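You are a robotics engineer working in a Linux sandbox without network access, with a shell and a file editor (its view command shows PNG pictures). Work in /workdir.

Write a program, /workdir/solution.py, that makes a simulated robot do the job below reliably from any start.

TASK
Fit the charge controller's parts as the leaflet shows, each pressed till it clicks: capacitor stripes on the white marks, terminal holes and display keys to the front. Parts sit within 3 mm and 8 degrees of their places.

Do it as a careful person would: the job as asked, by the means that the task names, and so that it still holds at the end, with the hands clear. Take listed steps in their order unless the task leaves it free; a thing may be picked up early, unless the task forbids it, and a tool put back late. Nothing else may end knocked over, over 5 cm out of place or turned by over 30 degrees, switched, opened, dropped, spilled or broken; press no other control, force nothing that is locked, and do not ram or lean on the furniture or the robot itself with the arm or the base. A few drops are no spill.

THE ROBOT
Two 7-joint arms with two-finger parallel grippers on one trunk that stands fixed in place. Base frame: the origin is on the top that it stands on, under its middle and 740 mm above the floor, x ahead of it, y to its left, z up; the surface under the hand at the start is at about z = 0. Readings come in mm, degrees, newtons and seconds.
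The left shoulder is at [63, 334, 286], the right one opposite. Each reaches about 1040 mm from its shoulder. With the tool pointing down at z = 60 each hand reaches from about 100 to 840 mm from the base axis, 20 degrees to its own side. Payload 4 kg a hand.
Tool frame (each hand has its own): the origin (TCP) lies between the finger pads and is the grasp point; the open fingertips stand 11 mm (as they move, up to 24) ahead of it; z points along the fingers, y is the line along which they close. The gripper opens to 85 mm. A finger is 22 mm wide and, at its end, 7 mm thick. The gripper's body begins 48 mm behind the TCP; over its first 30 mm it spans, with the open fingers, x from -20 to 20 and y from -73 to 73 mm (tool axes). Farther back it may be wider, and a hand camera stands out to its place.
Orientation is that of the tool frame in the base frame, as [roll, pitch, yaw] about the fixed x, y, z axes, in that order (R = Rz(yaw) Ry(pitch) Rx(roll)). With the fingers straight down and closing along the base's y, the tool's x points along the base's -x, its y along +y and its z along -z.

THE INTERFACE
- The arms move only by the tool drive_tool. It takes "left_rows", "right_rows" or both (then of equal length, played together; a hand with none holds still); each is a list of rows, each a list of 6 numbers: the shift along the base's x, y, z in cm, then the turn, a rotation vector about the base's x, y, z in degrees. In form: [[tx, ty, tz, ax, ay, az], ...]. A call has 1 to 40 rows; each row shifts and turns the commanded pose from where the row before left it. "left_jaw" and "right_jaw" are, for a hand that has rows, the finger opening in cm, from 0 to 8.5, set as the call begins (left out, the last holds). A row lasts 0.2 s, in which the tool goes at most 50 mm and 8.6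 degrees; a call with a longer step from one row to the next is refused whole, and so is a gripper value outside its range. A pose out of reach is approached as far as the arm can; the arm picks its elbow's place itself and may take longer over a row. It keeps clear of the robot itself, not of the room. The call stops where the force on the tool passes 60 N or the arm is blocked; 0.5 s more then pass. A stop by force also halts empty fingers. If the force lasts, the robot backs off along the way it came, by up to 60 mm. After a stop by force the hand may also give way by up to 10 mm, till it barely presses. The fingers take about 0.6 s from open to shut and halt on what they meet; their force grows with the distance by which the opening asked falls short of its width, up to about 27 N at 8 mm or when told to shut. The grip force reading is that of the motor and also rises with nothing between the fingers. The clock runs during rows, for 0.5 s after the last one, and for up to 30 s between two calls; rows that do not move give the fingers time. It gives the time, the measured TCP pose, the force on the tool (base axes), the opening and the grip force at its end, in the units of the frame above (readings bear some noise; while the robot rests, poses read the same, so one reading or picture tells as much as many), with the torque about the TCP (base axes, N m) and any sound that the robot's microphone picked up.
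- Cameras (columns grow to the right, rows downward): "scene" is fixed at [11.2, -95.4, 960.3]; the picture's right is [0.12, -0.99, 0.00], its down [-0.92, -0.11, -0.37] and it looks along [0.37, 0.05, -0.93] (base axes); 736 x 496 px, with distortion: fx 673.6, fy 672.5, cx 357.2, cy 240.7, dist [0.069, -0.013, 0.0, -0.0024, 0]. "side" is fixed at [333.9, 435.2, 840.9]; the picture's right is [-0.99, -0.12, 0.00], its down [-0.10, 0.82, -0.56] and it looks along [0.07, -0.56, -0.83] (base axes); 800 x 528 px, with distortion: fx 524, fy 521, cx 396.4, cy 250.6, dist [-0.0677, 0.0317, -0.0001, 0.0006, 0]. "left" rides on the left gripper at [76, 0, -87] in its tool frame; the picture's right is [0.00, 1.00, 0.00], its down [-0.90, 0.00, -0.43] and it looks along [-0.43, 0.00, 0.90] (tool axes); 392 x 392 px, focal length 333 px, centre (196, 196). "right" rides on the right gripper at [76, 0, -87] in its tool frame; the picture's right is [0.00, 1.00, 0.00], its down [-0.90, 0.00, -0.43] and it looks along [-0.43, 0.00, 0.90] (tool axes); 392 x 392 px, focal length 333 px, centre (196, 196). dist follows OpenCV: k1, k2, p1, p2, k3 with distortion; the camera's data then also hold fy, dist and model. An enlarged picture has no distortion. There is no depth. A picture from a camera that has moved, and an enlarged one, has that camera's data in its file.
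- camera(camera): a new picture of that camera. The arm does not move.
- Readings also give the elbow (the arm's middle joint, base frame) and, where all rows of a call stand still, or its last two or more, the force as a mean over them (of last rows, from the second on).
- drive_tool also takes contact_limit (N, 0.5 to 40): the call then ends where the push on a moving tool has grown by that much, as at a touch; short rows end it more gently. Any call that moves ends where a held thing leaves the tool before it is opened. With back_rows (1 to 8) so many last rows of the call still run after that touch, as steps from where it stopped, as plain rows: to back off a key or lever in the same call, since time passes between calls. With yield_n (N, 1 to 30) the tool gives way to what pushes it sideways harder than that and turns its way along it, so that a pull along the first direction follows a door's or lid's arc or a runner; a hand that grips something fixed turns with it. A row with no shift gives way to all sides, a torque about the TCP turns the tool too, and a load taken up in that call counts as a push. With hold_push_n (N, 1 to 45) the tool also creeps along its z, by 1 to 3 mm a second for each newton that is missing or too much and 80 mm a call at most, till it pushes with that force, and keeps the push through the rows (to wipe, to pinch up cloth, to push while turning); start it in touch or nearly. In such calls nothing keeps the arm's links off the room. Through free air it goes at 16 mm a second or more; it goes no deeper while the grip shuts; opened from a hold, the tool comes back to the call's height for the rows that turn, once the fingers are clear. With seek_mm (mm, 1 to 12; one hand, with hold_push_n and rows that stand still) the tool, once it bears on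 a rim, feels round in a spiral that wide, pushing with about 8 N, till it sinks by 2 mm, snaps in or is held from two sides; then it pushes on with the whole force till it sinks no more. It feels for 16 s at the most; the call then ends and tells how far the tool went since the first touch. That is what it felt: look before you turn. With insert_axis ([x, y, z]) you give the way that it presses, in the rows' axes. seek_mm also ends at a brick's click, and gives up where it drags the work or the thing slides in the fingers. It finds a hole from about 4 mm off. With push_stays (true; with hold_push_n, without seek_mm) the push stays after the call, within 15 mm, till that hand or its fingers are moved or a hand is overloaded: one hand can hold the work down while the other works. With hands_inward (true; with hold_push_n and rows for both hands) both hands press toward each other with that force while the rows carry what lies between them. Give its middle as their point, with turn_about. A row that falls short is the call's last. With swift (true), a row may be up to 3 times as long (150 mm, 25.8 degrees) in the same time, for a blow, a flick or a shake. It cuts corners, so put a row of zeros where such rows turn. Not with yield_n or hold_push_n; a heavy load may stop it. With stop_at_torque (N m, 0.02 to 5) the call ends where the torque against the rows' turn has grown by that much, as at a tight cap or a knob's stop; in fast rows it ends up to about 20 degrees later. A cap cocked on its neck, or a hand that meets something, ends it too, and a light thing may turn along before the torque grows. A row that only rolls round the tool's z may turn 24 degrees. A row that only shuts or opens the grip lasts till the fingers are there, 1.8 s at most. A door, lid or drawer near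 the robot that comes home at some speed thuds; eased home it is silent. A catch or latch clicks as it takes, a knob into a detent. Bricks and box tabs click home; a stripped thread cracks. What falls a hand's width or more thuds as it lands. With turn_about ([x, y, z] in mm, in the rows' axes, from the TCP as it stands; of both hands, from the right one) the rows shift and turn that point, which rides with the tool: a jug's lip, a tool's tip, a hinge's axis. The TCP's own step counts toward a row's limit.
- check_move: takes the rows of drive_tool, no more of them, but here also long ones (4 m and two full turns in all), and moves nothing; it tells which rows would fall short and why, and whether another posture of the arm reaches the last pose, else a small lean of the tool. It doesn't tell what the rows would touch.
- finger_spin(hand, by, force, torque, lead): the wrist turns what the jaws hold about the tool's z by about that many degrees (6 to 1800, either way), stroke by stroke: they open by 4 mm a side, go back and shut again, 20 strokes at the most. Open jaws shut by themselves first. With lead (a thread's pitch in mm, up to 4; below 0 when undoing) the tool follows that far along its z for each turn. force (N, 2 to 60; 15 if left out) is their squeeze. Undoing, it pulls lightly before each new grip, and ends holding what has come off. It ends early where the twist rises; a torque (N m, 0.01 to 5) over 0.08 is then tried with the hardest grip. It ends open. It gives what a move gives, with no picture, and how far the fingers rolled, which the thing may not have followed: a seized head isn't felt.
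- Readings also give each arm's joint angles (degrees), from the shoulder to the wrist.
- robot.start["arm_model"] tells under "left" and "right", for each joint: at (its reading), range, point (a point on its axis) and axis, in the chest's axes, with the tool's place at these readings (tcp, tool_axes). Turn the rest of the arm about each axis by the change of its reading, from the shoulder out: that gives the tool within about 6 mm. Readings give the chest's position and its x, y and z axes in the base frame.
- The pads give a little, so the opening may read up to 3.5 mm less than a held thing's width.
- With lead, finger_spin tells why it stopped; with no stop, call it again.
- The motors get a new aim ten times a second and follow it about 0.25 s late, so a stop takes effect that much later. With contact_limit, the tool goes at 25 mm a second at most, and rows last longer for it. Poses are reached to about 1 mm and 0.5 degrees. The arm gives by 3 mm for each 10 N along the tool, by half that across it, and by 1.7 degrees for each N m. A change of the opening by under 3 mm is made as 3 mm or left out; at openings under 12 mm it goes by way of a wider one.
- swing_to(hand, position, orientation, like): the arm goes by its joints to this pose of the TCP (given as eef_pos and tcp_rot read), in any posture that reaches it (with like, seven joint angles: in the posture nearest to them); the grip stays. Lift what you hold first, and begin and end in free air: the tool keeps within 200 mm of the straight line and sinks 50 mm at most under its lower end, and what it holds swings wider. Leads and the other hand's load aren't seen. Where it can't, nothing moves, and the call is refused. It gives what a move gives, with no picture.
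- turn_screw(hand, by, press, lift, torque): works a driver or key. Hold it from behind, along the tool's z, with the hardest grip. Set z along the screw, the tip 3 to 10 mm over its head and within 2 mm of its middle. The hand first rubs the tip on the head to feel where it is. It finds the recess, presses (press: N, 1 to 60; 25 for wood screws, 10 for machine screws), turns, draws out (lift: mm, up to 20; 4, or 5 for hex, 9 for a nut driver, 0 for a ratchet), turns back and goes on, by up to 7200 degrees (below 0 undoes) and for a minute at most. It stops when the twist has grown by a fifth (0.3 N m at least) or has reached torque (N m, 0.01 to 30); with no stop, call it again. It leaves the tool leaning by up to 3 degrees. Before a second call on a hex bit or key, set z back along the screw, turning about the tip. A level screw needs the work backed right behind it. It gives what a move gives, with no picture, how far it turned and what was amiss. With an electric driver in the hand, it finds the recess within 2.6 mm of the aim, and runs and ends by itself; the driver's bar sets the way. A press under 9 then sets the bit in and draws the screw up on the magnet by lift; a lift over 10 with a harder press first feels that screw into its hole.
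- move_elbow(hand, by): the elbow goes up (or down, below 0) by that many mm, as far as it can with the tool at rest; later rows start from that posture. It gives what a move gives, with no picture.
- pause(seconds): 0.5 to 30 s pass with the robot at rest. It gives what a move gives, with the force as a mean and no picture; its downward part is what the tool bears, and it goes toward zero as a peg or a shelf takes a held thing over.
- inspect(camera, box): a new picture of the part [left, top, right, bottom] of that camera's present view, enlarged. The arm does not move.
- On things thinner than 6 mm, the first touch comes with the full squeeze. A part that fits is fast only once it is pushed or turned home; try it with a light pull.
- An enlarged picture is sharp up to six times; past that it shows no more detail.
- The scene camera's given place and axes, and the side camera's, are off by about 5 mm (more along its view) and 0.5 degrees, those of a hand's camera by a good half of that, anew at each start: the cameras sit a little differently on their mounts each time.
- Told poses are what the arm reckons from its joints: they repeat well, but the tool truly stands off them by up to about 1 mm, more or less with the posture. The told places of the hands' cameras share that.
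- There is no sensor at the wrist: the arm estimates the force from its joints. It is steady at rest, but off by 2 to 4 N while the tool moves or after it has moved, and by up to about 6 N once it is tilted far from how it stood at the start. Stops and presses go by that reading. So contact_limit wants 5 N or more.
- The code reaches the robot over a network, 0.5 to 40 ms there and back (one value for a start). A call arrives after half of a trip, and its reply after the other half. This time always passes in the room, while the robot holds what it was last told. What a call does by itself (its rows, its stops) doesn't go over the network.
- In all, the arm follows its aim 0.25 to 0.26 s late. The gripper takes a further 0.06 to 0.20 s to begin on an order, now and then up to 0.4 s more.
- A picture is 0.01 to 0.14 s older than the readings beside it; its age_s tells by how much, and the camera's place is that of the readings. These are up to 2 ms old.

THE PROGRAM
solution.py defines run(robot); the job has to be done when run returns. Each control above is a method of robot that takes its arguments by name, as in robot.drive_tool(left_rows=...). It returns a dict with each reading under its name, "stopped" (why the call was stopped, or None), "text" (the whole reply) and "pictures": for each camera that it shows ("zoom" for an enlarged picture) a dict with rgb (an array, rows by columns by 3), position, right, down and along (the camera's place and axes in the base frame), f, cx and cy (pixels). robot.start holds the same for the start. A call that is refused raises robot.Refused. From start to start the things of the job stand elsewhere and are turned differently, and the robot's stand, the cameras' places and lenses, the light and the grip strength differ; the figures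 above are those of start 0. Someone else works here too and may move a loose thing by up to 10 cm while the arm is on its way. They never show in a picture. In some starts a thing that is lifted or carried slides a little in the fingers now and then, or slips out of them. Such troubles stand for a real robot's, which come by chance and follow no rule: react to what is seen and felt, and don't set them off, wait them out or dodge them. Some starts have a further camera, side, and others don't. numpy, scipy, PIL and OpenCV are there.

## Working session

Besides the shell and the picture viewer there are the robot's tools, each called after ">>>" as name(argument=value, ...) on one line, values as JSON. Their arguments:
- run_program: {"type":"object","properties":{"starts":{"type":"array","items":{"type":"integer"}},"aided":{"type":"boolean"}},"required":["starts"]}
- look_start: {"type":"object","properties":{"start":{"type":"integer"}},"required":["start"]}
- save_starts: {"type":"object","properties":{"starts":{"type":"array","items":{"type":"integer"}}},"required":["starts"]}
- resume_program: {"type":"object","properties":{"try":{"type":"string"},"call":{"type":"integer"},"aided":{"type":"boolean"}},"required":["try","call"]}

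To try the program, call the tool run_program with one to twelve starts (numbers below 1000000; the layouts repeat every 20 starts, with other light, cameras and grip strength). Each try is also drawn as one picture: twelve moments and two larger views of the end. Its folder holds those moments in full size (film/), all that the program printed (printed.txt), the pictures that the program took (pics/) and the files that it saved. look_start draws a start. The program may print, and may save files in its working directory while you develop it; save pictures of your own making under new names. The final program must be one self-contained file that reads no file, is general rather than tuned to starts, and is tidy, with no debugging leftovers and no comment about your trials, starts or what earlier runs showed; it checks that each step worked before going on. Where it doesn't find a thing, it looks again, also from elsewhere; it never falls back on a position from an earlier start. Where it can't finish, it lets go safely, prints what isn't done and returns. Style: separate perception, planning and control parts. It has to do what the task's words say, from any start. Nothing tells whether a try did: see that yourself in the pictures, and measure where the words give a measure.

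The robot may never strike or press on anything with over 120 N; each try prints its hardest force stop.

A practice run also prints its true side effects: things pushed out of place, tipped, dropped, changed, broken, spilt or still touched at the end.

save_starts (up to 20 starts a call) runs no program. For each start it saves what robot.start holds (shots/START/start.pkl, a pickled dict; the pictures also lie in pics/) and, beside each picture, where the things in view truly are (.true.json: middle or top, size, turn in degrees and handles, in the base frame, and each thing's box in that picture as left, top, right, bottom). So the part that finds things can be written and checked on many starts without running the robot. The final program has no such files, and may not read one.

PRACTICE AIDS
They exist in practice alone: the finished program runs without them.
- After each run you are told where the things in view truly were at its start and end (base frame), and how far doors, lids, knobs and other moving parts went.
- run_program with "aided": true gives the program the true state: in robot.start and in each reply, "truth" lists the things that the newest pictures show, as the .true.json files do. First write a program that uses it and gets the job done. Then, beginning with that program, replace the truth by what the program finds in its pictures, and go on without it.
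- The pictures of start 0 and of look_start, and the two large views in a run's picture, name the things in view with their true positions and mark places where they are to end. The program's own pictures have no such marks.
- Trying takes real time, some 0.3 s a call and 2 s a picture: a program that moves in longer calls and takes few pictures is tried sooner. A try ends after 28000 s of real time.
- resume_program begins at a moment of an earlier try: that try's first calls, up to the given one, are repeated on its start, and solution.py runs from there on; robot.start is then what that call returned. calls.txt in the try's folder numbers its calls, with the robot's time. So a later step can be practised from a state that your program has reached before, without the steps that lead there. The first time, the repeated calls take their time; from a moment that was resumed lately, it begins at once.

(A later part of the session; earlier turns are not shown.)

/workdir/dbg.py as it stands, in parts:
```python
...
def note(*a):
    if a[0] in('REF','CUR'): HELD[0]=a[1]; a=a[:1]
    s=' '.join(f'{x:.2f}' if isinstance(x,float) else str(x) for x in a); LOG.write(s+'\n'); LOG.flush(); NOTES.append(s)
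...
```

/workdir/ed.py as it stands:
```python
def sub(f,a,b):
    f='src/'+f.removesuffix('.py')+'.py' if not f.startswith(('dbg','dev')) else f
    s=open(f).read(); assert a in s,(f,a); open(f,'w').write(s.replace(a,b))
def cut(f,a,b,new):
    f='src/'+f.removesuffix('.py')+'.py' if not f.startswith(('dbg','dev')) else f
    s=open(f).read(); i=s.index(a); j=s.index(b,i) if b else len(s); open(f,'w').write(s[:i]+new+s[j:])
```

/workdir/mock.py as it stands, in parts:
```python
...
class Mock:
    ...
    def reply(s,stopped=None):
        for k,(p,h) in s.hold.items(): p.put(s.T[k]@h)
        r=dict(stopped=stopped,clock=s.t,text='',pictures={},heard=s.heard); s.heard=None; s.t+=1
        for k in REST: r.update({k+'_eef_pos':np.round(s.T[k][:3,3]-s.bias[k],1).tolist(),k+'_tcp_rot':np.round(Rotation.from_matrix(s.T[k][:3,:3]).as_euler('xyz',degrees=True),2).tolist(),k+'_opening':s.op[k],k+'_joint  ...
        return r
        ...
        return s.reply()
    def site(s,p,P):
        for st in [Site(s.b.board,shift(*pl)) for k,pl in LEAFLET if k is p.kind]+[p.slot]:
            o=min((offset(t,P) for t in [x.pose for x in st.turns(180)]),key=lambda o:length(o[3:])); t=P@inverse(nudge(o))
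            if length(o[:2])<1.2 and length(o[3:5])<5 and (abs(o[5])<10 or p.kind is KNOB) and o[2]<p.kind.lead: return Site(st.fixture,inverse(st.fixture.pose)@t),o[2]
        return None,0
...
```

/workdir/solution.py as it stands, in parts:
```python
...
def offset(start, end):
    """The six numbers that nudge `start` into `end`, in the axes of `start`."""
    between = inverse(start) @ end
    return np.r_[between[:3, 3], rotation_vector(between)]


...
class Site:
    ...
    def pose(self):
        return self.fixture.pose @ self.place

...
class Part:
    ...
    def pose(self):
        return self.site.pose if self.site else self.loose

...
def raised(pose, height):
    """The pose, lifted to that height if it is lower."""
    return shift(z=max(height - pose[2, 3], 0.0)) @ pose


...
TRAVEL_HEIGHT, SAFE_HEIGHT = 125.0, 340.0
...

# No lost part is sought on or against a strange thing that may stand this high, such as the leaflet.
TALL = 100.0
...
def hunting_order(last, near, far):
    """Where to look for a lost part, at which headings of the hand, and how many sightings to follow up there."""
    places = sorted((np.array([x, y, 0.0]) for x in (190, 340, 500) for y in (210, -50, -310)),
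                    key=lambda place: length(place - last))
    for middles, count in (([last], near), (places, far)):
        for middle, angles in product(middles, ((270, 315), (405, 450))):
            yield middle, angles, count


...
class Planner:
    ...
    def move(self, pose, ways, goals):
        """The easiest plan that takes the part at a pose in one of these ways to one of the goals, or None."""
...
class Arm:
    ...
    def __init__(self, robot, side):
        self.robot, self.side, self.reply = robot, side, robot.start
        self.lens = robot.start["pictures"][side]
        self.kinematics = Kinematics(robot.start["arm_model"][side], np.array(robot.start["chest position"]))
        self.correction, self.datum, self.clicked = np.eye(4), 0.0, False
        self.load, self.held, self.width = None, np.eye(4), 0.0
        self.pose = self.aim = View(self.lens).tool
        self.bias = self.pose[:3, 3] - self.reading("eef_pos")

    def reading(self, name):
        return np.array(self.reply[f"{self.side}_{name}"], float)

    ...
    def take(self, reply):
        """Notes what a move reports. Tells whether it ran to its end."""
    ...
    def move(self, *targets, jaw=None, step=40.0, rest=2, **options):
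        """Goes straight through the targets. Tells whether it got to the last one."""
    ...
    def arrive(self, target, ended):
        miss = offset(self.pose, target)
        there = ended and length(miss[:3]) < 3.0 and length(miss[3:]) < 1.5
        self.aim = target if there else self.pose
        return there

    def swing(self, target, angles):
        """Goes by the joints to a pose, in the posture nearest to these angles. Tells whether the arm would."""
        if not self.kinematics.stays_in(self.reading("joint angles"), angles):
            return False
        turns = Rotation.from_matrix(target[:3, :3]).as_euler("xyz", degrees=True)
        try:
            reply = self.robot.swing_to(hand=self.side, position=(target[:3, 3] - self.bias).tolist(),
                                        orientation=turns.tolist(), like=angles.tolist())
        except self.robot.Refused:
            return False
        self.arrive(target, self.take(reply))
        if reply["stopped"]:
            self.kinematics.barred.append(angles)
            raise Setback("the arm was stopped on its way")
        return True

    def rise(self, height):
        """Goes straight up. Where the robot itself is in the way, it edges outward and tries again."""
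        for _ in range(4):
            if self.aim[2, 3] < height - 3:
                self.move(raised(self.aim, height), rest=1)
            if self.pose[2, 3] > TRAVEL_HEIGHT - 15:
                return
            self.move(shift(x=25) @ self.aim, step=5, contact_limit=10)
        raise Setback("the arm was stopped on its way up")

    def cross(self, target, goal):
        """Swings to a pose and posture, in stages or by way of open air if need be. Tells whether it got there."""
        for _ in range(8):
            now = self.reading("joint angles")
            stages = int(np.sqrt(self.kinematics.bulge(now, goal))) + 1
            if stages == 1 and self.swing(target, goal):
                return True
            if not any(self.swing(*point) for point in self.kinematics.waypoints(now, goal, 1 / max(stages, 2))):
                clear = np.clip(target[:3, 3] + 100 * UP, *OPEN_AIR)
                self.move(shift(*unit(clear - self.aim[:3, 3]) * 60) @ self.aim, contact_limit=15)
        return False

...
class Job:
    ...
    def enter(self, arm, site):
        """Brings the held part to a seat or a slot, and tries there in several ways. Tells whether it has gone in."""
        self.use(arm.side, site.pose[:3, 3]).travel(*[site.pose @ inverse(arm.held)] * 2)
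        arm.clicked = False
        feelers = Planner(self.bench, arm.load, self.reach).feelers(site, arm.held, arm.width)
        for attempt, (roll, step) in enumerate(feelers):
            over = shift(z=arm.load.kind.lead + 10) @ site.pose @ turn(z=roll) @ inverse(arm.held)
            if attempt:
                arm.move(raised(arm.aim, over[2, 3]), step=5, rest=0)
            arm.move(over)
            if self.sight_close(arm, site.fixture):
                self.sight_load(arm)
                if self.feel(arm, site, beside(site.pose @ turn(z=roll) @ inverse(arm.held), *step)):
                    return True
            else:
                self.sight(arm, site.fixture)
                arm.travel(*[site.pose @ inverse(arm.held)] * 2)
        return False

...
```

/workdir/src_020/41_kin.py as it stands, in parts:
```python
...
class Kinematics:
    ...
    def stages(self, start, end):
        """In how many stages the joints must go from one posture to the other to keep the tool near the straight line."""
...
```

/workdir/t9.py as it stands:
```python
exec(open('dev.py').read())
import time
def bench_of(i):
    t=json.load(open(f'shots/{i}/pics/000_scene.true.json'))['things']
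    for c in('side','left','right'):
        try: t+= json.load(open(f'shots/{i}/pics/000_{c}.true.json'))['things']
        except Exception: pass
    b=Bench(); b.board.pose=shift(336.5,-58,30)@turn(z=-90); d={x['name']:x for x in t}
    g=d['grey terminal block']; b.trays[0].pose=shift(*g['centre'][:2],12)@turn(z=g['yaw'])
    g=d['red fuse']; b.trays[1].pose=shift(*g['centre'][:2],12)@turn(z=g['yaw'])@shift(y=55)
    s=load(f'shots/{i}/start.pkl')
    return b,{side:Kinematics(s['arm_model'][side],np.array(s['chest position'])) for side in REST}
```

```bash
cd /workdir && grep -n -B3 "blocked" runs/029_start121/log.txt | cut -c1-250 | head -50; grep -n -B3 "blocked" runs/023_start94/log.txt | cut -c1-250 | head; cat ed.py; cat inj.py inj4.py
```

```text
664-hand [-0.  -0.   0.1 -0.  -0.  -0. ] 0.87
665-feeler -60 (0, 0)
666-   #432 846.2 r [269.0, -253.0, 54.1] [179.8, 21.1, -78.7] F[1.4, 1.1, 0.9] op 13.7/34.0 E-436.1   {'head pan, tilt': [-12.1, 64.6]}
667:   #433 848.7 r [269.3, -251.7, 54.8] [-179.8, 20.9, -77.8] F[1.1, -0.1, 0.3] op 13.7/33.7 E-484.0 {'contact_limit': 6} stopped in row 1 (right hand): the arm was blocked (upper arm on something outside); the commanded pose is now {'the right upp
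--
686-   #443 867.1 r [271.1, -248.5, 44.8] [179.8, 20.9, 35.5] F[0.8, -0.3, 10.0] op 13.7/33.9 E-393.0 {'hold_push_n': 11}  {'head pan, tilt': [-12.1, 64.6]}
687-rim 11 3.80
688-   #444 868.2 r [271.1, -248.7, 51.8] [179.8, 20.8, 35.5] F[0.5, -0.5, -0.4] op 13.7/33.8 E-395.0   {'head pan, tilt': [-12.1, 64.6]}
689:   #445 872.1 r [267.6, -252.8, 56.3] [-179.7, 20.9, -78.1] F[-0.1, 1.0, 1.1] op 13.7/34.0 E-484.0  stopped in row 17 (right hand): the arm was blocked (upper arm on something outside); the commanded pose is no {'the right upper arm leant on some
--
694-hand [-0.   -0.    0.09 -0.   -0.   -0.  ] 0.85
695-feeler -70 (0, 0)
696-   #448 873.0 r [267.3, -253.0, 55.2] [-179.7, 20.9, -79.2] F[0.8, 0.3, 0.7] op 13.7/34.0 E-484.1   {'the right upper arm leant on something, up to 13 N': '', 'head pan, tilt': [-12.1, 64.6]}
697:   #449 873.9 r [268.2, -251.5, 56.8] [-179.3, 20.4, -78.2] F[0.0, 0.0, -0.5] op 13.7/33.9 E-484.1 {'contact_limit': 6} stopped in row 1 (right hand): the arm was blocked (upper arm on something outside); the commanded pose is now {'the right upp
--
701-   #451 875.4 r [268.3, -251.6, 56.9] [-179.3, 20.4, -78.3] F[0.0, 0.0, -0.7] op 13.7/34.3 E-484.1 {'hold_push_n': 11}  {'the right upper arm leant on something, up to 5 N': '', 'head pan, tilt': [-12.1, 64.6]}
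702-rim 11 16.29
703-   #452 876.2 r [268.3, -251.6, 56.9] [-179.3, 20.4, -78.3] F[0.0, 0.0, -0.6] op 13.7/34.0 E-484.1   {'the right upper arm leant on something, up to 5 N': '', 'head pan, tilt': [-12.1, 64.6]}
704:   #453 877.4 r [272.1, -253.2, 58.9] [-179.1, 19.5, -61.6] F[-0.3, -0.2, 0.6] op 13.7/34.3 E-484.0  stopped in row 4 (right hand): the arm was blocked (upper arm on something outside); the commanded pose is now {'the right upper arm leant on som
--
716-   #459 888.0 r [269.5, -246.1, 44.8] [179.7, 21.2, 45.6] F[2.7, -0.2, 11.4] op 13.7/34.0 E-383.0 {'hold_push_n': 11}  {'head pan, tilt': [-12.1, 64.6]}
717-rim 11 4.51
718-   #460 889.0 r [269.3, -245.9, 50.7] [179.8, 21.3, 45.6] F[0.7, -0.9, -1.3] op 13.7/33.9 E-385.1   {'head pan, tilt': [-12.1, 64.6]}
719:   #461 892.6 r [265.1, -247.9, 53.9] [-180.0, 21.1, -63.8] F[0.1, 1.4, 0.0] op 13.7/33.6 E-484.0  stopped in row 16 (right hand): the arm was blocked (upper arm on something outside); the commanded pose is no {'the right upper arm leant on somet
--
723-   #463 inspect right aim-cam [ 0.   -0.01  0.    0.01  0.   -0.  ] bias [ 0.84  0.31 -0.19]
724-hand [-0.   -0.   -0.03 -0.   -0.   -0.  ] 0.90
725-feeler -80 (0, 0)
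726:   #464 894.0 r [265.2, -248.9, 51.6] [-179.8, 20.9, -76.6] F[1.0, 0.1, 0.0] op 13.7/33.4 E-484.2  stopped in row 3 (right hand): the arm was blocked (upper arm on something outside); the commanded pose is now {'the right upper arm leant on somet
--
746-   #475 913.6 r [270.6, -247.1, 45.1] [179.7, 20.9, 55.8] F[1.7, -0.4, 11.6] op 13.7/33.7 E-370.1 {'hold_push_n': 11}  {'head pan, tilt': [-12.1, 64.6]}
747-rim 11 3.70
748-   #476 914.8 r [270.2, -247.0, 51.9] [179.8, 21.0, 55.8] F[1.0, -0.2, -1.3] op 13.7/33.9 E-373.0   {'head pan, tilt': [-12.1, 64.6]}
749:   #477 919.3 r [265.3, -247.4, 54.9] [-179.9, 21.3, -56.5] F[0.2, -0.1, -0.5] op 13.7/33.7 E-474.0  stopped in row 17 (right hand): the arm was blocked (upper arm on something outside); the commanded pose is no {'the right upper arm leant on som
--
753-   #479 inspect right aim-cam [-0.01 -0.01 -0.01  0.   -0.01  0.01] bias [ 0.86  0.5  -0.25]
754-hand [ 0.   -0.    0.01 -0.   -0.   -0.  ] 0.90
755-feeler -90 (0, 0)
756:   #480 921.1 r [266.2, -248.7, 53.1] [-179.8, 21.1, -75.8] F[0.6, 1.3, 0.6] op 13.7/33.9 E-484.0  stopped in row 4 (right hand): the arm was blocked (upper arm on something outside); the commanded pose is now {'the right upper arm leant on somet
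757:   #481 922.0 r [266.1, -248.1, 53.2] [-179.6, 20.9, -76.0] F[0.7, 0.5, -0.8] op 13.7/34.1 E-484.1 {'contact_limit': 6} stopped in row 1 (right hand): the arm was blocked (upper arm on something outside); the commanded pose is now {'the right upp
758-touch [  2.67   3.54  12.52  -0.32  -0.3  -52.07]
759-   #482 923.3 r [266.4, -248.0, 45.3] [-179.6, 20.9, -76.0] F[0.4, 0.6, 9.3] op 13.7/33.7 E-482.0 {'hold_push_n': 10}  {'the right upper arm leant on something, up to 7 N': '', 'head pan, tilt': [-12.1, 64.6]}
760-rim 10 4.62
761:   #483 924.8 r [266.1, -248.7, 45.1] [-179.3, 21.0, -75.0] F[0.8, 0.7, 0.8] op 13.7/34.0 E-483.9 {'hold_push_n': 11} stopped in row 5 (right hand): the arm was blocked (upper arm on something outside); the commanded pose is now {'the right upper
98-   #78 189.2 r [300.2, -350.3, 220.7] [-179.8, -0.1, -89.8] F[-0.1, 0.4, -0.5] op 85.3/0.0 E-331.8 SWING to [ 300.2 -350.7  220.7] like [ -3.  -3.  -0. 127.   0.  56. -87.] got [ -9.  -3.  -4. 127.  -0.  56. -85.] E[39.1, -331.8, 706.1]  
99-   #79 190.5 l [247.3, -275.4, 99.6] [178.3, -6.2, -86.8] F[4.0, -2.2, -17.4] op 36.8/0.1 E38.9   
100-TROUBLE the arm was stopped on its way up
101:   #80 192.3 l [242.7, -270.5, 102.1] [176.8, -3.3, -86.6] F[0.1, -1.7, 0.4] op 36.8/0.1 E33.0  stopped in row 2 (left hand): the arm was blocked (hand on the other arm); the commanded pose is now the measu 
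--
148-   #115 271.6 r [300.0, -350.5, 219.9] [179.8, 0.0, -89.8] F[-0.8, 0.1, -0.7] op 85.3/0.1 E-333.1 SWING to [ 300.1 -350.8  220.6] like [ -3.  -3.  -0. 127.   0.  56. -87.] got [ -9.  -2.  -4. 127.  -0.  56. -84.] E[41.0, -333.1, 706.2]  
149-   #116 272.9 l [257.5, -276.3, 98.2] [178.7, -6.1, -86.1] F[3.7, -1.4, -16.4] op 36.8/0.1 E36.8   
150-TROUBLE the arm was stopped on its way up
151:   #117 274.7 l [253.0, -271.3, 100.6] [177.5, -3.2, -85.9] F[-0.7, -2.5, -1.0] op 36.8/0.1 E32.0  stopped in row 2 (left hand): the arm was blocked (hand on the other arm); the commanded pose is now the measu 
def sub(f,a,b):
    f='src/'+f.removesuffix('.py')+'.py' if not f.startswith(('dbg','dev')) else f
    s=open(f).read(); assert a in s,(f,a); open(f,'w').write(s.replace(a,b))
def cut(f,a,b,new):
    f='src/'+f.removesuffix('.py')+'.py' if not f.startswith(('dbg','dev')) else f
    s=open(f).read(); i=s.index(a); j=s.index(b,i) if b else len(s); open(f,'w').write(s[:i]+new+s[j:])

RNG=[None]; PLAN=[None]; COUNT={}
_pick=Job.pick; _travel=Arm.travel; _move=Arm.move
def let_fall(arm,rise=0):
    load=arm.load; arm.load=None; PLAN[0]=None; COUNT[load]=COUNT.get(load,0)+1
    note('INJECT',load.kind.name,arm.pose[:3,3]); print('inject',load.kind.name,np.round(arm.pose[:3,3]))
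    arm.set_jaw(arm.opening+7)
    if rise: _move(arm,shift(z=rise)@arm.aim)
    arm.set_jaw(0); arm.load=load; arm.drive([np.zeros(6)])
def pick(self,arm,part,plan):
    if RNG[0] is None: RNG[0]=np.random.default_rng(int(abs(self.bench.trays[0].pose[0,3])*1000))
    r=RNG[0]; PLAN[0]=None
    if r.random()<RATE/(1+COUNT.get(part,0))**2: PLAN[0]=r.choice(['lift','up','swing'],p=[.15,.15,.7])
    _pick(self,arm,part,plan)
def move(self,*t,**o):
    if self.load and PLAN[0]=='lift':
        _move(self,shift(z=RNG[0].uniform(1,9))@self.aim); let_fall(self,35)
    return _move(self,*t,**o)
def travel(self,target,*later):
    if self.load and PLAN[0]=='up':
        _move(self,shift(z=RNG[0].uniform(15,70))@self.aim); let_fall(self,25)
    if self.load and PLAN[0]=='swing':
        _move(self,raised(self.aim,125)); f=min(RNG[0].uniform(0,1.15),1)
        _move(self,shift(*(target-self.aim)[:2,3]*f)@self.aim); let_fall(self)
    return _travel(self,target,*later)
Job.pick=pick; Arm.travel=travel; Arm.move=move
RATE=0.25

_pick4=Job.pick
def pick(self,arm,part,plan):
    global RATE
    RATE=1.0 if part.kind is BUZZER and not COUNT.get(part) else 0.0
    _pick4(self,arm,part,plan)
Job.pick=pick
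def work(self):
    self.survey()
    for part in self.bench.parts[:3]: self.fit(part)
Job.work=work
```

```bash
cd /workdir && cat > e11.py <<'EOF'
from ed import *
sub('50_arm','''        self.bias = self.pose[:3, 3] - self.reading("eef_pos")

    def reading''','''        self.bias = self.pose[:3, 3] - self.reading("eef_pos")
        self.elbow_room = ELBOW_ROOM[1]

    def reading''')
sub('50_arm','''        self.arrive(target, self.take(reply))
        if reply["stopped"]:''','''        self.arrive(target, self.take(reply))
        self.elbow_room = np.clip(abs(self.reading("elbow")[1]) + 25, *ELBOW_ROOM)
        if reply["stopped"]:''')
cut('50_arm','    def rise(self, height):','            if self.pose[2, 3] > TRAVEL_HEIGHT - 15:','''    def tuck(self):
        """Raises an elbow that has drifted out towards the bench's side in straight moves."""
        if abs(self.reading("elbow")[1]) > self.elbow_room:
            note("TUCK", self.reading("elbow"), self.reading("joint angles"))
            self.take(self.robot.move_elbow(hand=self.side, by=100))
            note("TUCKED", self.reading("elbow"), self.reading("joint angles"), offset(self.aim, self.pose))

    def rise(self, height):
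        """Goes straight up, in stages. Where the robot itself is in the way, it edges outward and tries again."""
        for _ in range(4):
            for level in (*np.arange(self.aim[2, 3] + 75, height - 25, 75), height):
                self.tuck()
                if self.aim[2, 3] < level - 3:
                    self.move(raised(self.aim, level), rest=1)
''')
sub('50_arm','''        for _ in range(8):
            now = self.reading("joint angles")''','''        for _ in range(8):
            self.tuck()
            now = self.reading("joint angles")''')
sub('60_job','''            arm.move(over)
            if self.sight_close''','''            arm.move(over)
            arm.tuck()
            if self.sight_close''')
sub('40_plan','''# No lost part is sought''','''# How far out to its side an elbow may drift before it is raised again: at the least and at the most.
ELBOW_ROOM = 380.0, 455.0

# No lost part is sought''')
sub('40_plan','for y in (210, -50, -310))','for y in (370, 210, -50, -310))')
EOF
python e11.py && sed -i 's/    def site(s,p,P):/    def move_elbow(s,hand,by): return s.reply()\n    def site(s,p,P):/' mock.py && export OMP_NUM_THREADS=1 OPENBLAS_NUM_THREADS=1 && cat src/*.py dbg.py > solution.py && time python mock.py 5 2>&1 | tail -5; cat build.py
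```

```text
All parts are fitted.
clicked 16 rim 0 calls 389 refused 0
[]
import glob,re,sys
parts=[]
for f in sorted(glob.glob('/workdir/src/*.py')):
    lines=[l for l in open(f).read().strip('\n').split('\n') if not re.match(r'\s*note\(',l)]
    parts.append('\n'.join(lines))
text='\n\n\n'.join(parts)+'\n'
compile(text,'solution.py','exec')
open(sys.argv[1] if len(sys.argv)>1 else '/workdir/solution.py','w').write(text)
print(len(text.split('\n')),'lines')
real	1m19.476s
user	1m15.579s
sys	0m2.049s
```

```bash
cd /workdir && cp -r src src_035 && cat src/*.py dbg.py inj.py inj4.py > solution.py && python -m py_compile solution.py
```

```text
(no output)
```

>>> run_program(starts=[154,121,174,165,166,167,168,169], aided=true)

```text
start 154: the program ran to its end; ended at 875 s after 428 calls; force stops 0; side effects: none; picture: runs/035_start154/film.png
truly, at the start (base frame, mm): red fuse middle [244.0, -304.0, 15.0], turned -88.0 degrees; yellow fuse middle [246.0, 169.0, 15.0], turned -54.0 degrees; buzzer middle [243.0, -254.0, 15.0], turned -88.0 degrees; display module middle [301.0, -352.0, 14.0], turned -88.0 degrees; green terminal block middle [275.0, 128.0, 15.0], turned 126.0 degrees; grey terminal block middle [290.0, 201.0, 15.0], turned -54.0 degrees; blue terminal block middle [216.0, 209.0, 15.0], turned -54.0 degrees; menu knob middle [246.0, -354.0, 20.0], turned -88.0 degrees; relay middle [261.0, 241.0, 21.0], turned -54.0 degrees; relay middle [320.0, 160.0, 21.0], turned 126.0 degrees; ring choke middle [297.0, -252.0, 24.0], turned -88.0 degrees; heat sink middle [354.0, -300.0, 25.0], turned -88.0 degrees; heat sink middle [356.0, -350.0, 25.0], turned -88.0 degrees; capacitor middle [305.0, 274.0, 25.0], turned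 -54.0 degrees; capacitor middle [335.0, 233.0, 25.0], turned 126.0 degrees; capacitor middle [352.0, -250.0, 25.0], turned -88.0 degrees
truly, at the end (base frame, mm): red fuse middle [295.0, -65.0, 43.0], turned -90.0 degrees; yellow fuse middle [295.0, -94.0, 43.0], turned -90.0 degrees; buzzer middle [295.0, -118.0, 33.0], turned -84.0 degrees; display module middle [301.0, -352.0, 14.0], turned -88.0 degrees; green terminal block middle [275.0, 128.0, 15.0], turned 126.0 degrees; grey terminal block middle [290.0, 201.0, 15.0], turned -54.0 degrees; blue terminal block middle [216.0, 209.0, 15.0], turned -54.0 degrees; menu knob middle [246.0, -354.0, 20.0], turned -88.0 degrees; relay middle [261.0, 241.0, 21.0], turned -54.0 degrees; relay middle [320.0, 160.0, 21.0], turned 126.0 degrees; ring choke middle [298.0, -252.0, 24.0], turned -88.0 degrees; heat sink middle [354.0, -300.0, 25.0], turned -88.0 degrees; heat sink middle [356.0, -350.0, 25.0], turned -88.0 degrees; capacitor middle [305.0, 274.0, 25.0], turned -54.0 degrees; capacitor middle [335.0, 233.0, 25.0], turned 126.0 degrees; capacitor middle [353.0, -250.0, 25.0], turned -88.0 degrees
inject buzzer [ 271. -179.  125.]
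buzzer: it slipped out of the fingers
buzzer: the arm finds no way there
Not fitted: display module, green terminal block, grey terminal block, blue terminal block, menu knob, relay, relay, ring choke, heat sink, heat sink, capacitor, capacitor, capacitor.
clicked 3 rim 41 calls 427 refused 1

start 121: the program ran to its end; ended at 5484 s after 2052 calls; force stops 0; side effects: none; picture: runs/035_start121/film.png
truly, at the start (base frame, mm): red fuse middle [247.0, -294.0, 15.0], turned -116.0 degrees; yellow fuse middle [180.0, 197.0, 15.0], turned -88.0 degrees; buzzer middle [269.0, -250.0, 15.0], turned -116.0 degrees; display module middle [274.0, -364.0, 14.0], turned -116.0 degrees; green terminal block middle [182.0, 147.0, 15.0], turned 92.0 degrees; grey terminal block middle [235.0, 198.0, 15.0], turned -88.0 degrees; blue terminal block middle [179.0, 247.0, 15.0], turned -88.0 degrees; menu knob middle [225.0, -339.0, 20.0], turned -116.0 degrees; relay middle [234.0, 248.0, 21.0], turned -88.0 degrees; relay middle [237.0, 148.0, 21.0], turned 92.0 degrees; ring choke middle [318.0, -274.0, 24.0], turned -116.0 degrees; heat sink middle [345.0, -343.0, 25.0], turned -116.0 degrees; heat sink middle [323.0, -388.0, 25.0], turned -116.0 degrees; capacitor middle [289.0, 250.0, 25.0], turned -88.0 degrees; capacitor middle [290.0, 200.0, 25.0], turned 92.0 degrees; capacitor middle [368.0, -299.0, 25.0], turned -116.0 degrees
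truly, at the end (base frame, mm): red fuse middle [295.0, -65.0, 43.0], turned -90.0 degrees; yellow fuse middle [295.0, -94.0, 43.0], turned -90.0 degrees; buzzer middle [27.0, -216.0, 7.0], turned -179.0 degrees; display module middle [274.0, -364.0, 14.0], turned -117.0 degrees; green terminal block middle [182.0, 147.0, 15.0], turned 92.0 degrees; grey terminal block middle [235.0, 198.0, 15.0], turned -88.0 degrees; blue terminal block middle [179.0, 247.0, 15.0], turned -88.0 degrees; menu knob middle [225.0, -339.0, 20.0], turned -117.0 degrees; relay middle [234.0, 248.0, 21.0], turned -88.0 degrees; relay middle [237.0, 148.0, 21.0], turned 92.0 degrees; ring choke middle [319.0, -275.0, 24.0], turned -117.0 degrees; heat sink middle [346.0, -344.0, 25.0], turned -117.0 degrees; heat sink middle [323.0, -389.0, 25.0], turned -117.0 degrees; capacitor middle [289.0, 250.0, 25.0], turned -88.0 degrees; capacitor middle [290.0, 200.0, 25.0], turned 92.0 degrees; capacitor middle [368.0, -300.0, 25.0], turned -117.0 degrees
buzzer: it slipped out of the fingers
inject buzzer [ 198. -233.  125.]
buzzer: it slipped out of the fingers
buzzer: the arm finds no way there
buzzer: it does not stand in its seat
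buzzer: it does not go in
buzzer: it slipped out of the fingers
Stopped: it is nowhere to be seen.
Not fitted: buzzer, display module, green terminal block, grey terminal block, blue terminal block, menu knob, relay, relay, ring choke, heat sink, heat sink, capacitor, capacitor, capacitor.
clicked 2 rim 108 calls 2049 refused 3

start 174: the simulator could not run this start; take another

start 165: the program ran to its end; ended at 315 s after 165 calls; force stops 0; side effects: none; picture: runs/035_start165/film.png
truly, at the start (base frame, mm): red fuse middle [241.0, -295.0, 15.0], turned -89.0 degrees; yellow fuse middle [261.0, 199.0, 15.0], turned -91.0 degrees; buzzer middle [240.0, -245.0, 15.0], turned -89.0 degrees; display module middle [296.0, -344.0, 14.0], turned -89.0 degrees; green terminal block middle [260.0, 149.0, 15.0], turned 89.0 degrees; grey terminal block middle [316.0, 198.0, 15.0], turned -91.0 degrees; blue terminal block middle [262.0, 249.0, 15.0], turned -91.0 degrees; menu knob middle [241.0, -345.0, 20.0], turned -89.0 degrees; relay middle [317.0, 248.0, 21.0], turned -91.0 degrees; relay middle [315.0, 148.0, 21.0], turned 89.0 degrees; ring choke middle [295.0, -244.0, 24.0], turned -89.0 degrees; heat sink middle [351.0, -293.0, 25.0], turned -89.0 degrees; heat sink middle [351.0, -343.0, 25.0], turned -89.0 degrees; capacitor middle [372.0, 247.0, 25.0], turned -91.0 degrees; capacitor middle [371.0, 197.0, 25.0], turned 89.0 degrees; capacitor middle [350.0, -243.0, 25.0], turned -89.0 degrees
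truly, at the end (base frame, mm): red fuse middle [295.0, -66.0, 43.0], turned -90.0 degrees; yellow fuse middle [295.0, -94.0, 43.0], turned -90.0 degrees; buzzer middle [295.0, -118.0, 33.0], turned -96.0 degrees; display module middle [296.0, -344.0, 14.0], turned -89.0 degrees; green terminal block middle [260.0, 149.0, 15.0], turned 89.0 degrees; grey terminal block middle [316.0, 198.0, 15.0], turned -91.0 degrees; blue terminal block middle [262.0, 249.0, 15.0], turned -91.0 degrees; menu knob middle [241.0, -345.0, 20.0], turned -89.0 degrees; relay middle [317.0, 248.0, 21.0], turned -91.0 degrees; relay middle [315.0, 148.0, 21.0], turned 89.0 degrees; ring choke middle [295.0, -244.0, 24.0], turned -89.0 degrees; heat sink middle [351.0, -293.0, 25.0], turned -89.0 degrees; heat sink middle [351.0, -343.0, 25.0], turned -89.0 degrees; capacitor middle [372.0, 247.0, 25.0], turned -91.0 degrees; capacitor middle [371.0, 197.0, 25.0], turned 89.0 degrees; capacitor middle [350.0, -243.0, 25.0], turned -89.0 degrees
inject buzzer [ 263. -191.  125.]
buzzer: it slipped out of the fingers
Not fitted: display module, green terminal block, grey terminal block, blue terminal block, menu knob, relay, relay, ring choke, heat sink, heat sink, capacitor, capacitor, capacitor.
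clicked 3 rim 8 calls 165 refused 0

start 166: the program ran to its end; ended at 308 s after 147 calls; force stops 0; side effects: none; picture: runs/035_start166/film.png
truly, at the start (base frame, mm): red fuse middle [268.0, -286.0, 15.0], turned -86.0 degrees; yellow fuse middle [338.0, 191.0, 15.0], turned -99.0 degrees; buzzer middle [265.0, -236.0, 15.0], turned -86.0 degrees; display module middle [326.0, -333.0, 14.0], turned -86.0 degrees; green terminal block middle [331.0, 141.0, 15.0], turned 81.0 degrees; grey terminal block middle [393.0, 182.0, 15.0], turned -99.0 degrees; blue terminal block middle [346.0, 240.0, 15.0], turned -99.0 degrees; menu knob middle [271.0, -336.0, 20.0], turned -86.0 degrees; relay middle [400.0, 231.0, 21.0], turned -99.0 degrees; relay middle [385.0, 133.0, 21.0], turned 81.0 degrees; ring choke middle [319.0, -233.0, 24.0], turned -86.0 degrees; heat sink middle [378.0, -279.0, 25.0], turned -86.0 degrees; heat sink middle [381.0, -329.0, 25.0], turned -86.0 degrees; capacitor middle [455.0, 223.0, 25.0], turned -99.0 degrees; capacitor middle [447.0, 173.0, 25.0], turned 81.0 degrees; capacitor middle [374.0, -229.0, 25.0], turned -86.0 degrees
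truly, at the end (base frame, mm): red fuse middle [295.0, -66.0, 43.0], turned -90.0 degrees; yellow fuse middle [295.0, -94.0, 43.0], turned -90.0 degrees; buzzer middle [295.0, -119.0, 33.0], turned 90.0 degrees; display module middle [326.0, -333.0, 14.0], turned -86.0 degrees; green terminal block middle [330.0, 141.0, 15.0], turned 81.0 degrees; grey terminal block middle [392.0, 182.0, 15.0], turned -99.0 degrees; blue terminal block middle [346.0, 240.0, 15.0], turned -99.0 degrees; menu knob middle [271.0, -336.0, 20.0], turned -86.0 degrees; relay middle [400.0, 231.0, 21.0], turned -99.0 degrees; relay middle [385.0, 133.0, 21.0], turned 81.0 degrees; ring choke middle [319.0, -233.0, 24.0], turned -86.0 degrees; heat sink middle [377.0, -279.0, 25.0], turned -86.0 degrees; heat sink middle [381.0, -329.0, 25.0], turned -86.0 degrees; capacitor middle [455.0, 223.0, 25.0], turned -99.0 degrees; capacitor middle [447.0, 173.0, 25.0], turned 81.0 degrees; capacitor middle [374.0, -229.0, 25.0], turned -86.0 degrees
inject buzzer [ 265. -234.  111.]
buzzer: it slipped out of the fingers
Not fitted: display module, green terminal block, grey terminal block, blue terminal block, menu knob, relay, relay, ring choke, heat sink, heat sink, capacitor, capacitor, capacitor.
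clicked 3 rim 11 calls 147 refused 0

start 167: the program ran to its end; ended at 707 s after 309 calls; force stops 0; side effects: none; picture: runs/035_start167/film.png
truly, at the start (base frame, mm): red fuse middle [281.0, -303.0, 15.0], turned -124.0 degrees; yellow fuse middle [332.0, 160.0, 15.0], turned -51.0 degrees; buzzer middle [309.0, -262.0, 15.0], turned -124.0 degrees; display module middle [299.0, -375.0, 14.0], turned -124.0 degrees; green terminal block middle [363.0, 120.0, 15.0], turned 129.0 degrees; grey terminal block middle [375.0, 194.0, 15.0], turned -51.0 degrees; blue terminal block middle [301.0, 199.0, 15.0], turned -51.0 degrees; menu knob middle [254.0, -345.0, 20.0], turned -124.0 degrees; relay middle [344.0, 233.0, 21.0], turned -51.0 degrees; relay middle [406.0, 155.0, 21.0], turned 129.0 degrees; ring choke middle [355.0, -292.0, 24.0], turned -124.0 degrees; heat sink middle [373.0, -364.0, 25.0], turned -124.0 degrees; heat sink middle [345.0, -406.0, 25.0], turned -124.0 degrees; capacitor middle [387.0, 267.0, 25.0], turned -51.0 degrees; capacitor middle [418.0, 228.0, 25.0], turned 129.0 degrees; capacitor middle [401.0, -323.0, 25.0], turned -124.0 degrees
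truly, at the end (base frame, mm): red fuse middle [295.0, -65.0, 43.0], turned -90.0 degrees; yellow fuse middle [295.0, -94.0, 43.0], turned -90.0 degrees; buzzer middle [295.0, -119.0, 33.0], turned 96.0 degrees; display module middle [299.0, -375.0, 14.0], turned -124.0 degrees; green terminal block middle [363.0, 120.0, 15.0], turned 129.0 degrees; grey terminal block middle [375.0, 194.0, 15.0], turned -51.0 degrees; blue terminal block middle [301.0, 199.0, 15.0], turned -51.0 degrees; menu knob middle [254.0, -345.0, 20.0], turned -124.0 degrees; relay middle [344.0, 233.0, 21.0], turned -51.0 degrees; relay middle [406.0, 155.0, 21.0], turned 129.0 degrees; ring choke middle [355.0, -292.0, 24.0], turned -124.0 degrees; heat sink middle [373.0, -364.0, 25.0], turned -124.0 degrees; heat sink middle [345.0, -406.0, 25.0], turned -124.0 degrees; capacitor middle [387.0, 267.0, 25.0], turned -51.0 degrees; capacitor middle [418.0, 228.0, 25.0], turned 129.0 degrees; capacitor middle [401.0, -323.0, 25.0], turned -124.0 degrees
inject buzzer [ 298. -144.  125.]
buzzer: it slipped out of the fingers
buzzer: it slipped out of the fingers
buzzer: it slipped out of the fingers
Not fitted: display module, green terminal block, grey terminal block, blue terminal block, menu knob, relay, relay, ring choke, heat sink, heat sink, capacitor, capacitor, capacitor.
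clicked 3 rim 11 calls 307 refused 2

start 168: the program ran to its end; ended at 4468 s after 1598 calls; force stops 0; side effects: none; picture: runs/035_start168/film.png
truly, at the start (base frame, mm): red fuse middle [260.0, -310.0, 15.0], turned -104.0 degrees; yellow fuse middle [312.0, 169.0, 15.0], turned -84.0 degrees; buzzer middle [272.0, -262.0, 15.0], turned -104.0 degrees; display module middle [302.0, -372.0, 14.0], turned -104.0 degrees; green terminal block middle [317.0, 120.0, 15.0], turned 96.0 degrees; grey terminal block middle [367.0, 175.0, 15.0], turned -84.0 degrees; blue terminal block middle [308.0, 219.0, 15.0], turned -84.0 degrees; menu knob middle [248.0, -359.0, 20.0], turned -104.0 degrees; relay middle [362.0, 224.0, 21.0], turned -84.0 degrees; relay middle [372.0, 125.0, 21.0], turned 96.0 degrees; ring choke middle [325.0, -275.0, 24.0], turned -104.0 degrees; heat sink middle [367.0, -336.0, 25.0], turned -104.0 degrees; heat sink middle [355.0, -385.0, 25.0], turned -104.0 degrees; capacitor middle [417.0, 230.0, 25.0], turned -84.0 degrees; capacitor middle [422.0, 180.0, 25.0], turned 96.0 degrees; capacitor middle [379.0, -288.0, 25.0], turned -104.0 degrees
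truly, at the end (base frame, mm): red fuse middle [295.0, -65.0, 43.0], turned 90.0 degrees; yellow fuse middle [295.0, -94.0, 43.0], turned -90.0 degrees; buzzer middle [295.0, -118.0, 33.0], turned 96.0 degrees; display module middle [302.0, -372.0, 14.0], turned -104.0 degrees; green terminal block middle [317.0, 120.0, 15.0], turned 96.0 degrees; grey terminal block middle [367.0, 175.0, 15.0], turned -84.0 degrees; blue terminal block middle [307.0, 219.0, 15.0], turned -84.0 degrees; menu knob middle [248.0, -359.0, 20.0], turned -104.0 degrees; relay middle [362.0, 224.0, 21.0], turned -84.0 degrees; relay middle [372.0, 125.0, 21.0], turned 96.0 degrees; ring choke middle [325.0, -275.0, 24.0], turned -104.0 degrees; heat sink middle [272.0, -313.0, 21.0], turned -88.0 degrees; heat sink middle [355.0, -385.0, 25.0], turned -104.0 degrees; capacitor middle [417.0, 230.0, 25.0], turned -84.0 degrees; capacitor middle [422.0, 180.0, 25.0], turned 96.0 degrees; capacitor middle [379.0, -288.0, 25.0], turned -104.0 degrees
red fuse: it slipped out of the fingers
red fuse: the fingers did not get hold of it
red fuse: it does not stand in its seat
inject buzzer [ 287. -170.  125.]
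buzzer: it slipped out of the fingers
buzzer: it slipped out of the fingers
buzzer: the arm finds no way there
buzzer: it does not go in
Not fitted: display module, green terminal block, grey terminal block, blue terminal block, menu knob, relay, relay, ring choke, heat sink, heat sink, capacitor, capacitor, capacitor.
clicked 3 rim 41 calls 1597 refused 1

start 169: the program ran to its end; ended at 707 s after 288 calls; force stops 0; side effects: none; picture: runs/035_start169/film.png
truly, at the start (base frame, mm): red fuse middle [276.0, -321.0, 15.0], turned -75.0 degrees; yellow fuse middle [328.0, 203.0, 15.0], turned -85.0 degrees; buzzer middle [263.0, -273.0, 15.0], turned -75.0 degrees; display module middle [341.0, -356.0, 14.0], turned -75.0 degrees; green terminal block middle [332.0, 153.0, 15.0], turned 95.0 degrees; grey terminal block middle [383.0, 208.0, 15.0], turned -85.0 degrees; blue terminal block middle [324.0, 253.0, 15.0], turned -85.0 degrees; menu knob middle [288.0, -370.0, 20.0], turned -75.0 degrees; relay middle [378.0, 258.0, 21.0], turned -85.0 degrees; relay middle [387.0, 158.0, 21.0], turned 95.0 degrees; ring choke middle [316.0, -259.0, 24.0], turned -75.0 degrees; heat sink middle [382.0, -294.0, 25.0], turned -75.0 degrees; heat sink middle [395.0, -342.0, 25.0], turned -75.0 degrees; capacitor middle [433.0, 262.0, 25.0], turned -85.0 degrees; capacitor middle [438.0, 212.0, 25.0], turned 95.0 degrees; capacitor middle [370.0, -245.0, 25.0], turned -75.0 degrees
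truly, at the end (base frame, mm): red fuse middle [295.0, -65.0, 43.0], turned -90.0 degrees; yellow fuse middle [295.0, -94.0, 43.0], turned -90.0 degrees; buzzer middle [295.0, -118.0, 33.0], turned 84.0 degrees; display module middle [341.0, -356.0, 14.0], turned -75.0 degrees; green terminal block middle [332.0, 153.0, 15.0], turned 95.0 degrees; grey terminal block middle [383.0, 208.0, 15.0], turned -85.0 degrees; blue terminal block middle [324.0, 253.0, 15.0], turned -85.0 degrees; menu knob middle [288.0, -370.0, 20.0], turned -75.0 degrees; relay middle [378.0, 258.0, 21.0], turned -85.0 degrees; relay middle [387.0, 158.0, 21.0], turned 95.0 degrees; ring choke middle [316.0, -259.0, 24.0], turned -75.0 degrees; heat sink middle [382.0, -294.0, 25.0], turned -75.0 degrees; heat sink middle [395.0, -342.0, 25.0], turned -75.0 degrees; capacitor middle [433.0, 262.0, 25.0], turned -85.0 degrees; capacitor middle [437.0, 212.0, 25.0], turned 95.0 degrees; capacitor middle [370.0, -245.0, 25.0], turned -75.0 degrees
inject buzzer [ 293. -123.  124.]
buzzer: it slipped out of the fingers
Not fitted: display module, green terminal block, grey terminal block, blue terminal block, menu knob, relay, relay, ring choke, heat sink, heat sink, capacitor, capacitor, capacitor.
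clicked 3 rim 8 calls 287 refused 1
```

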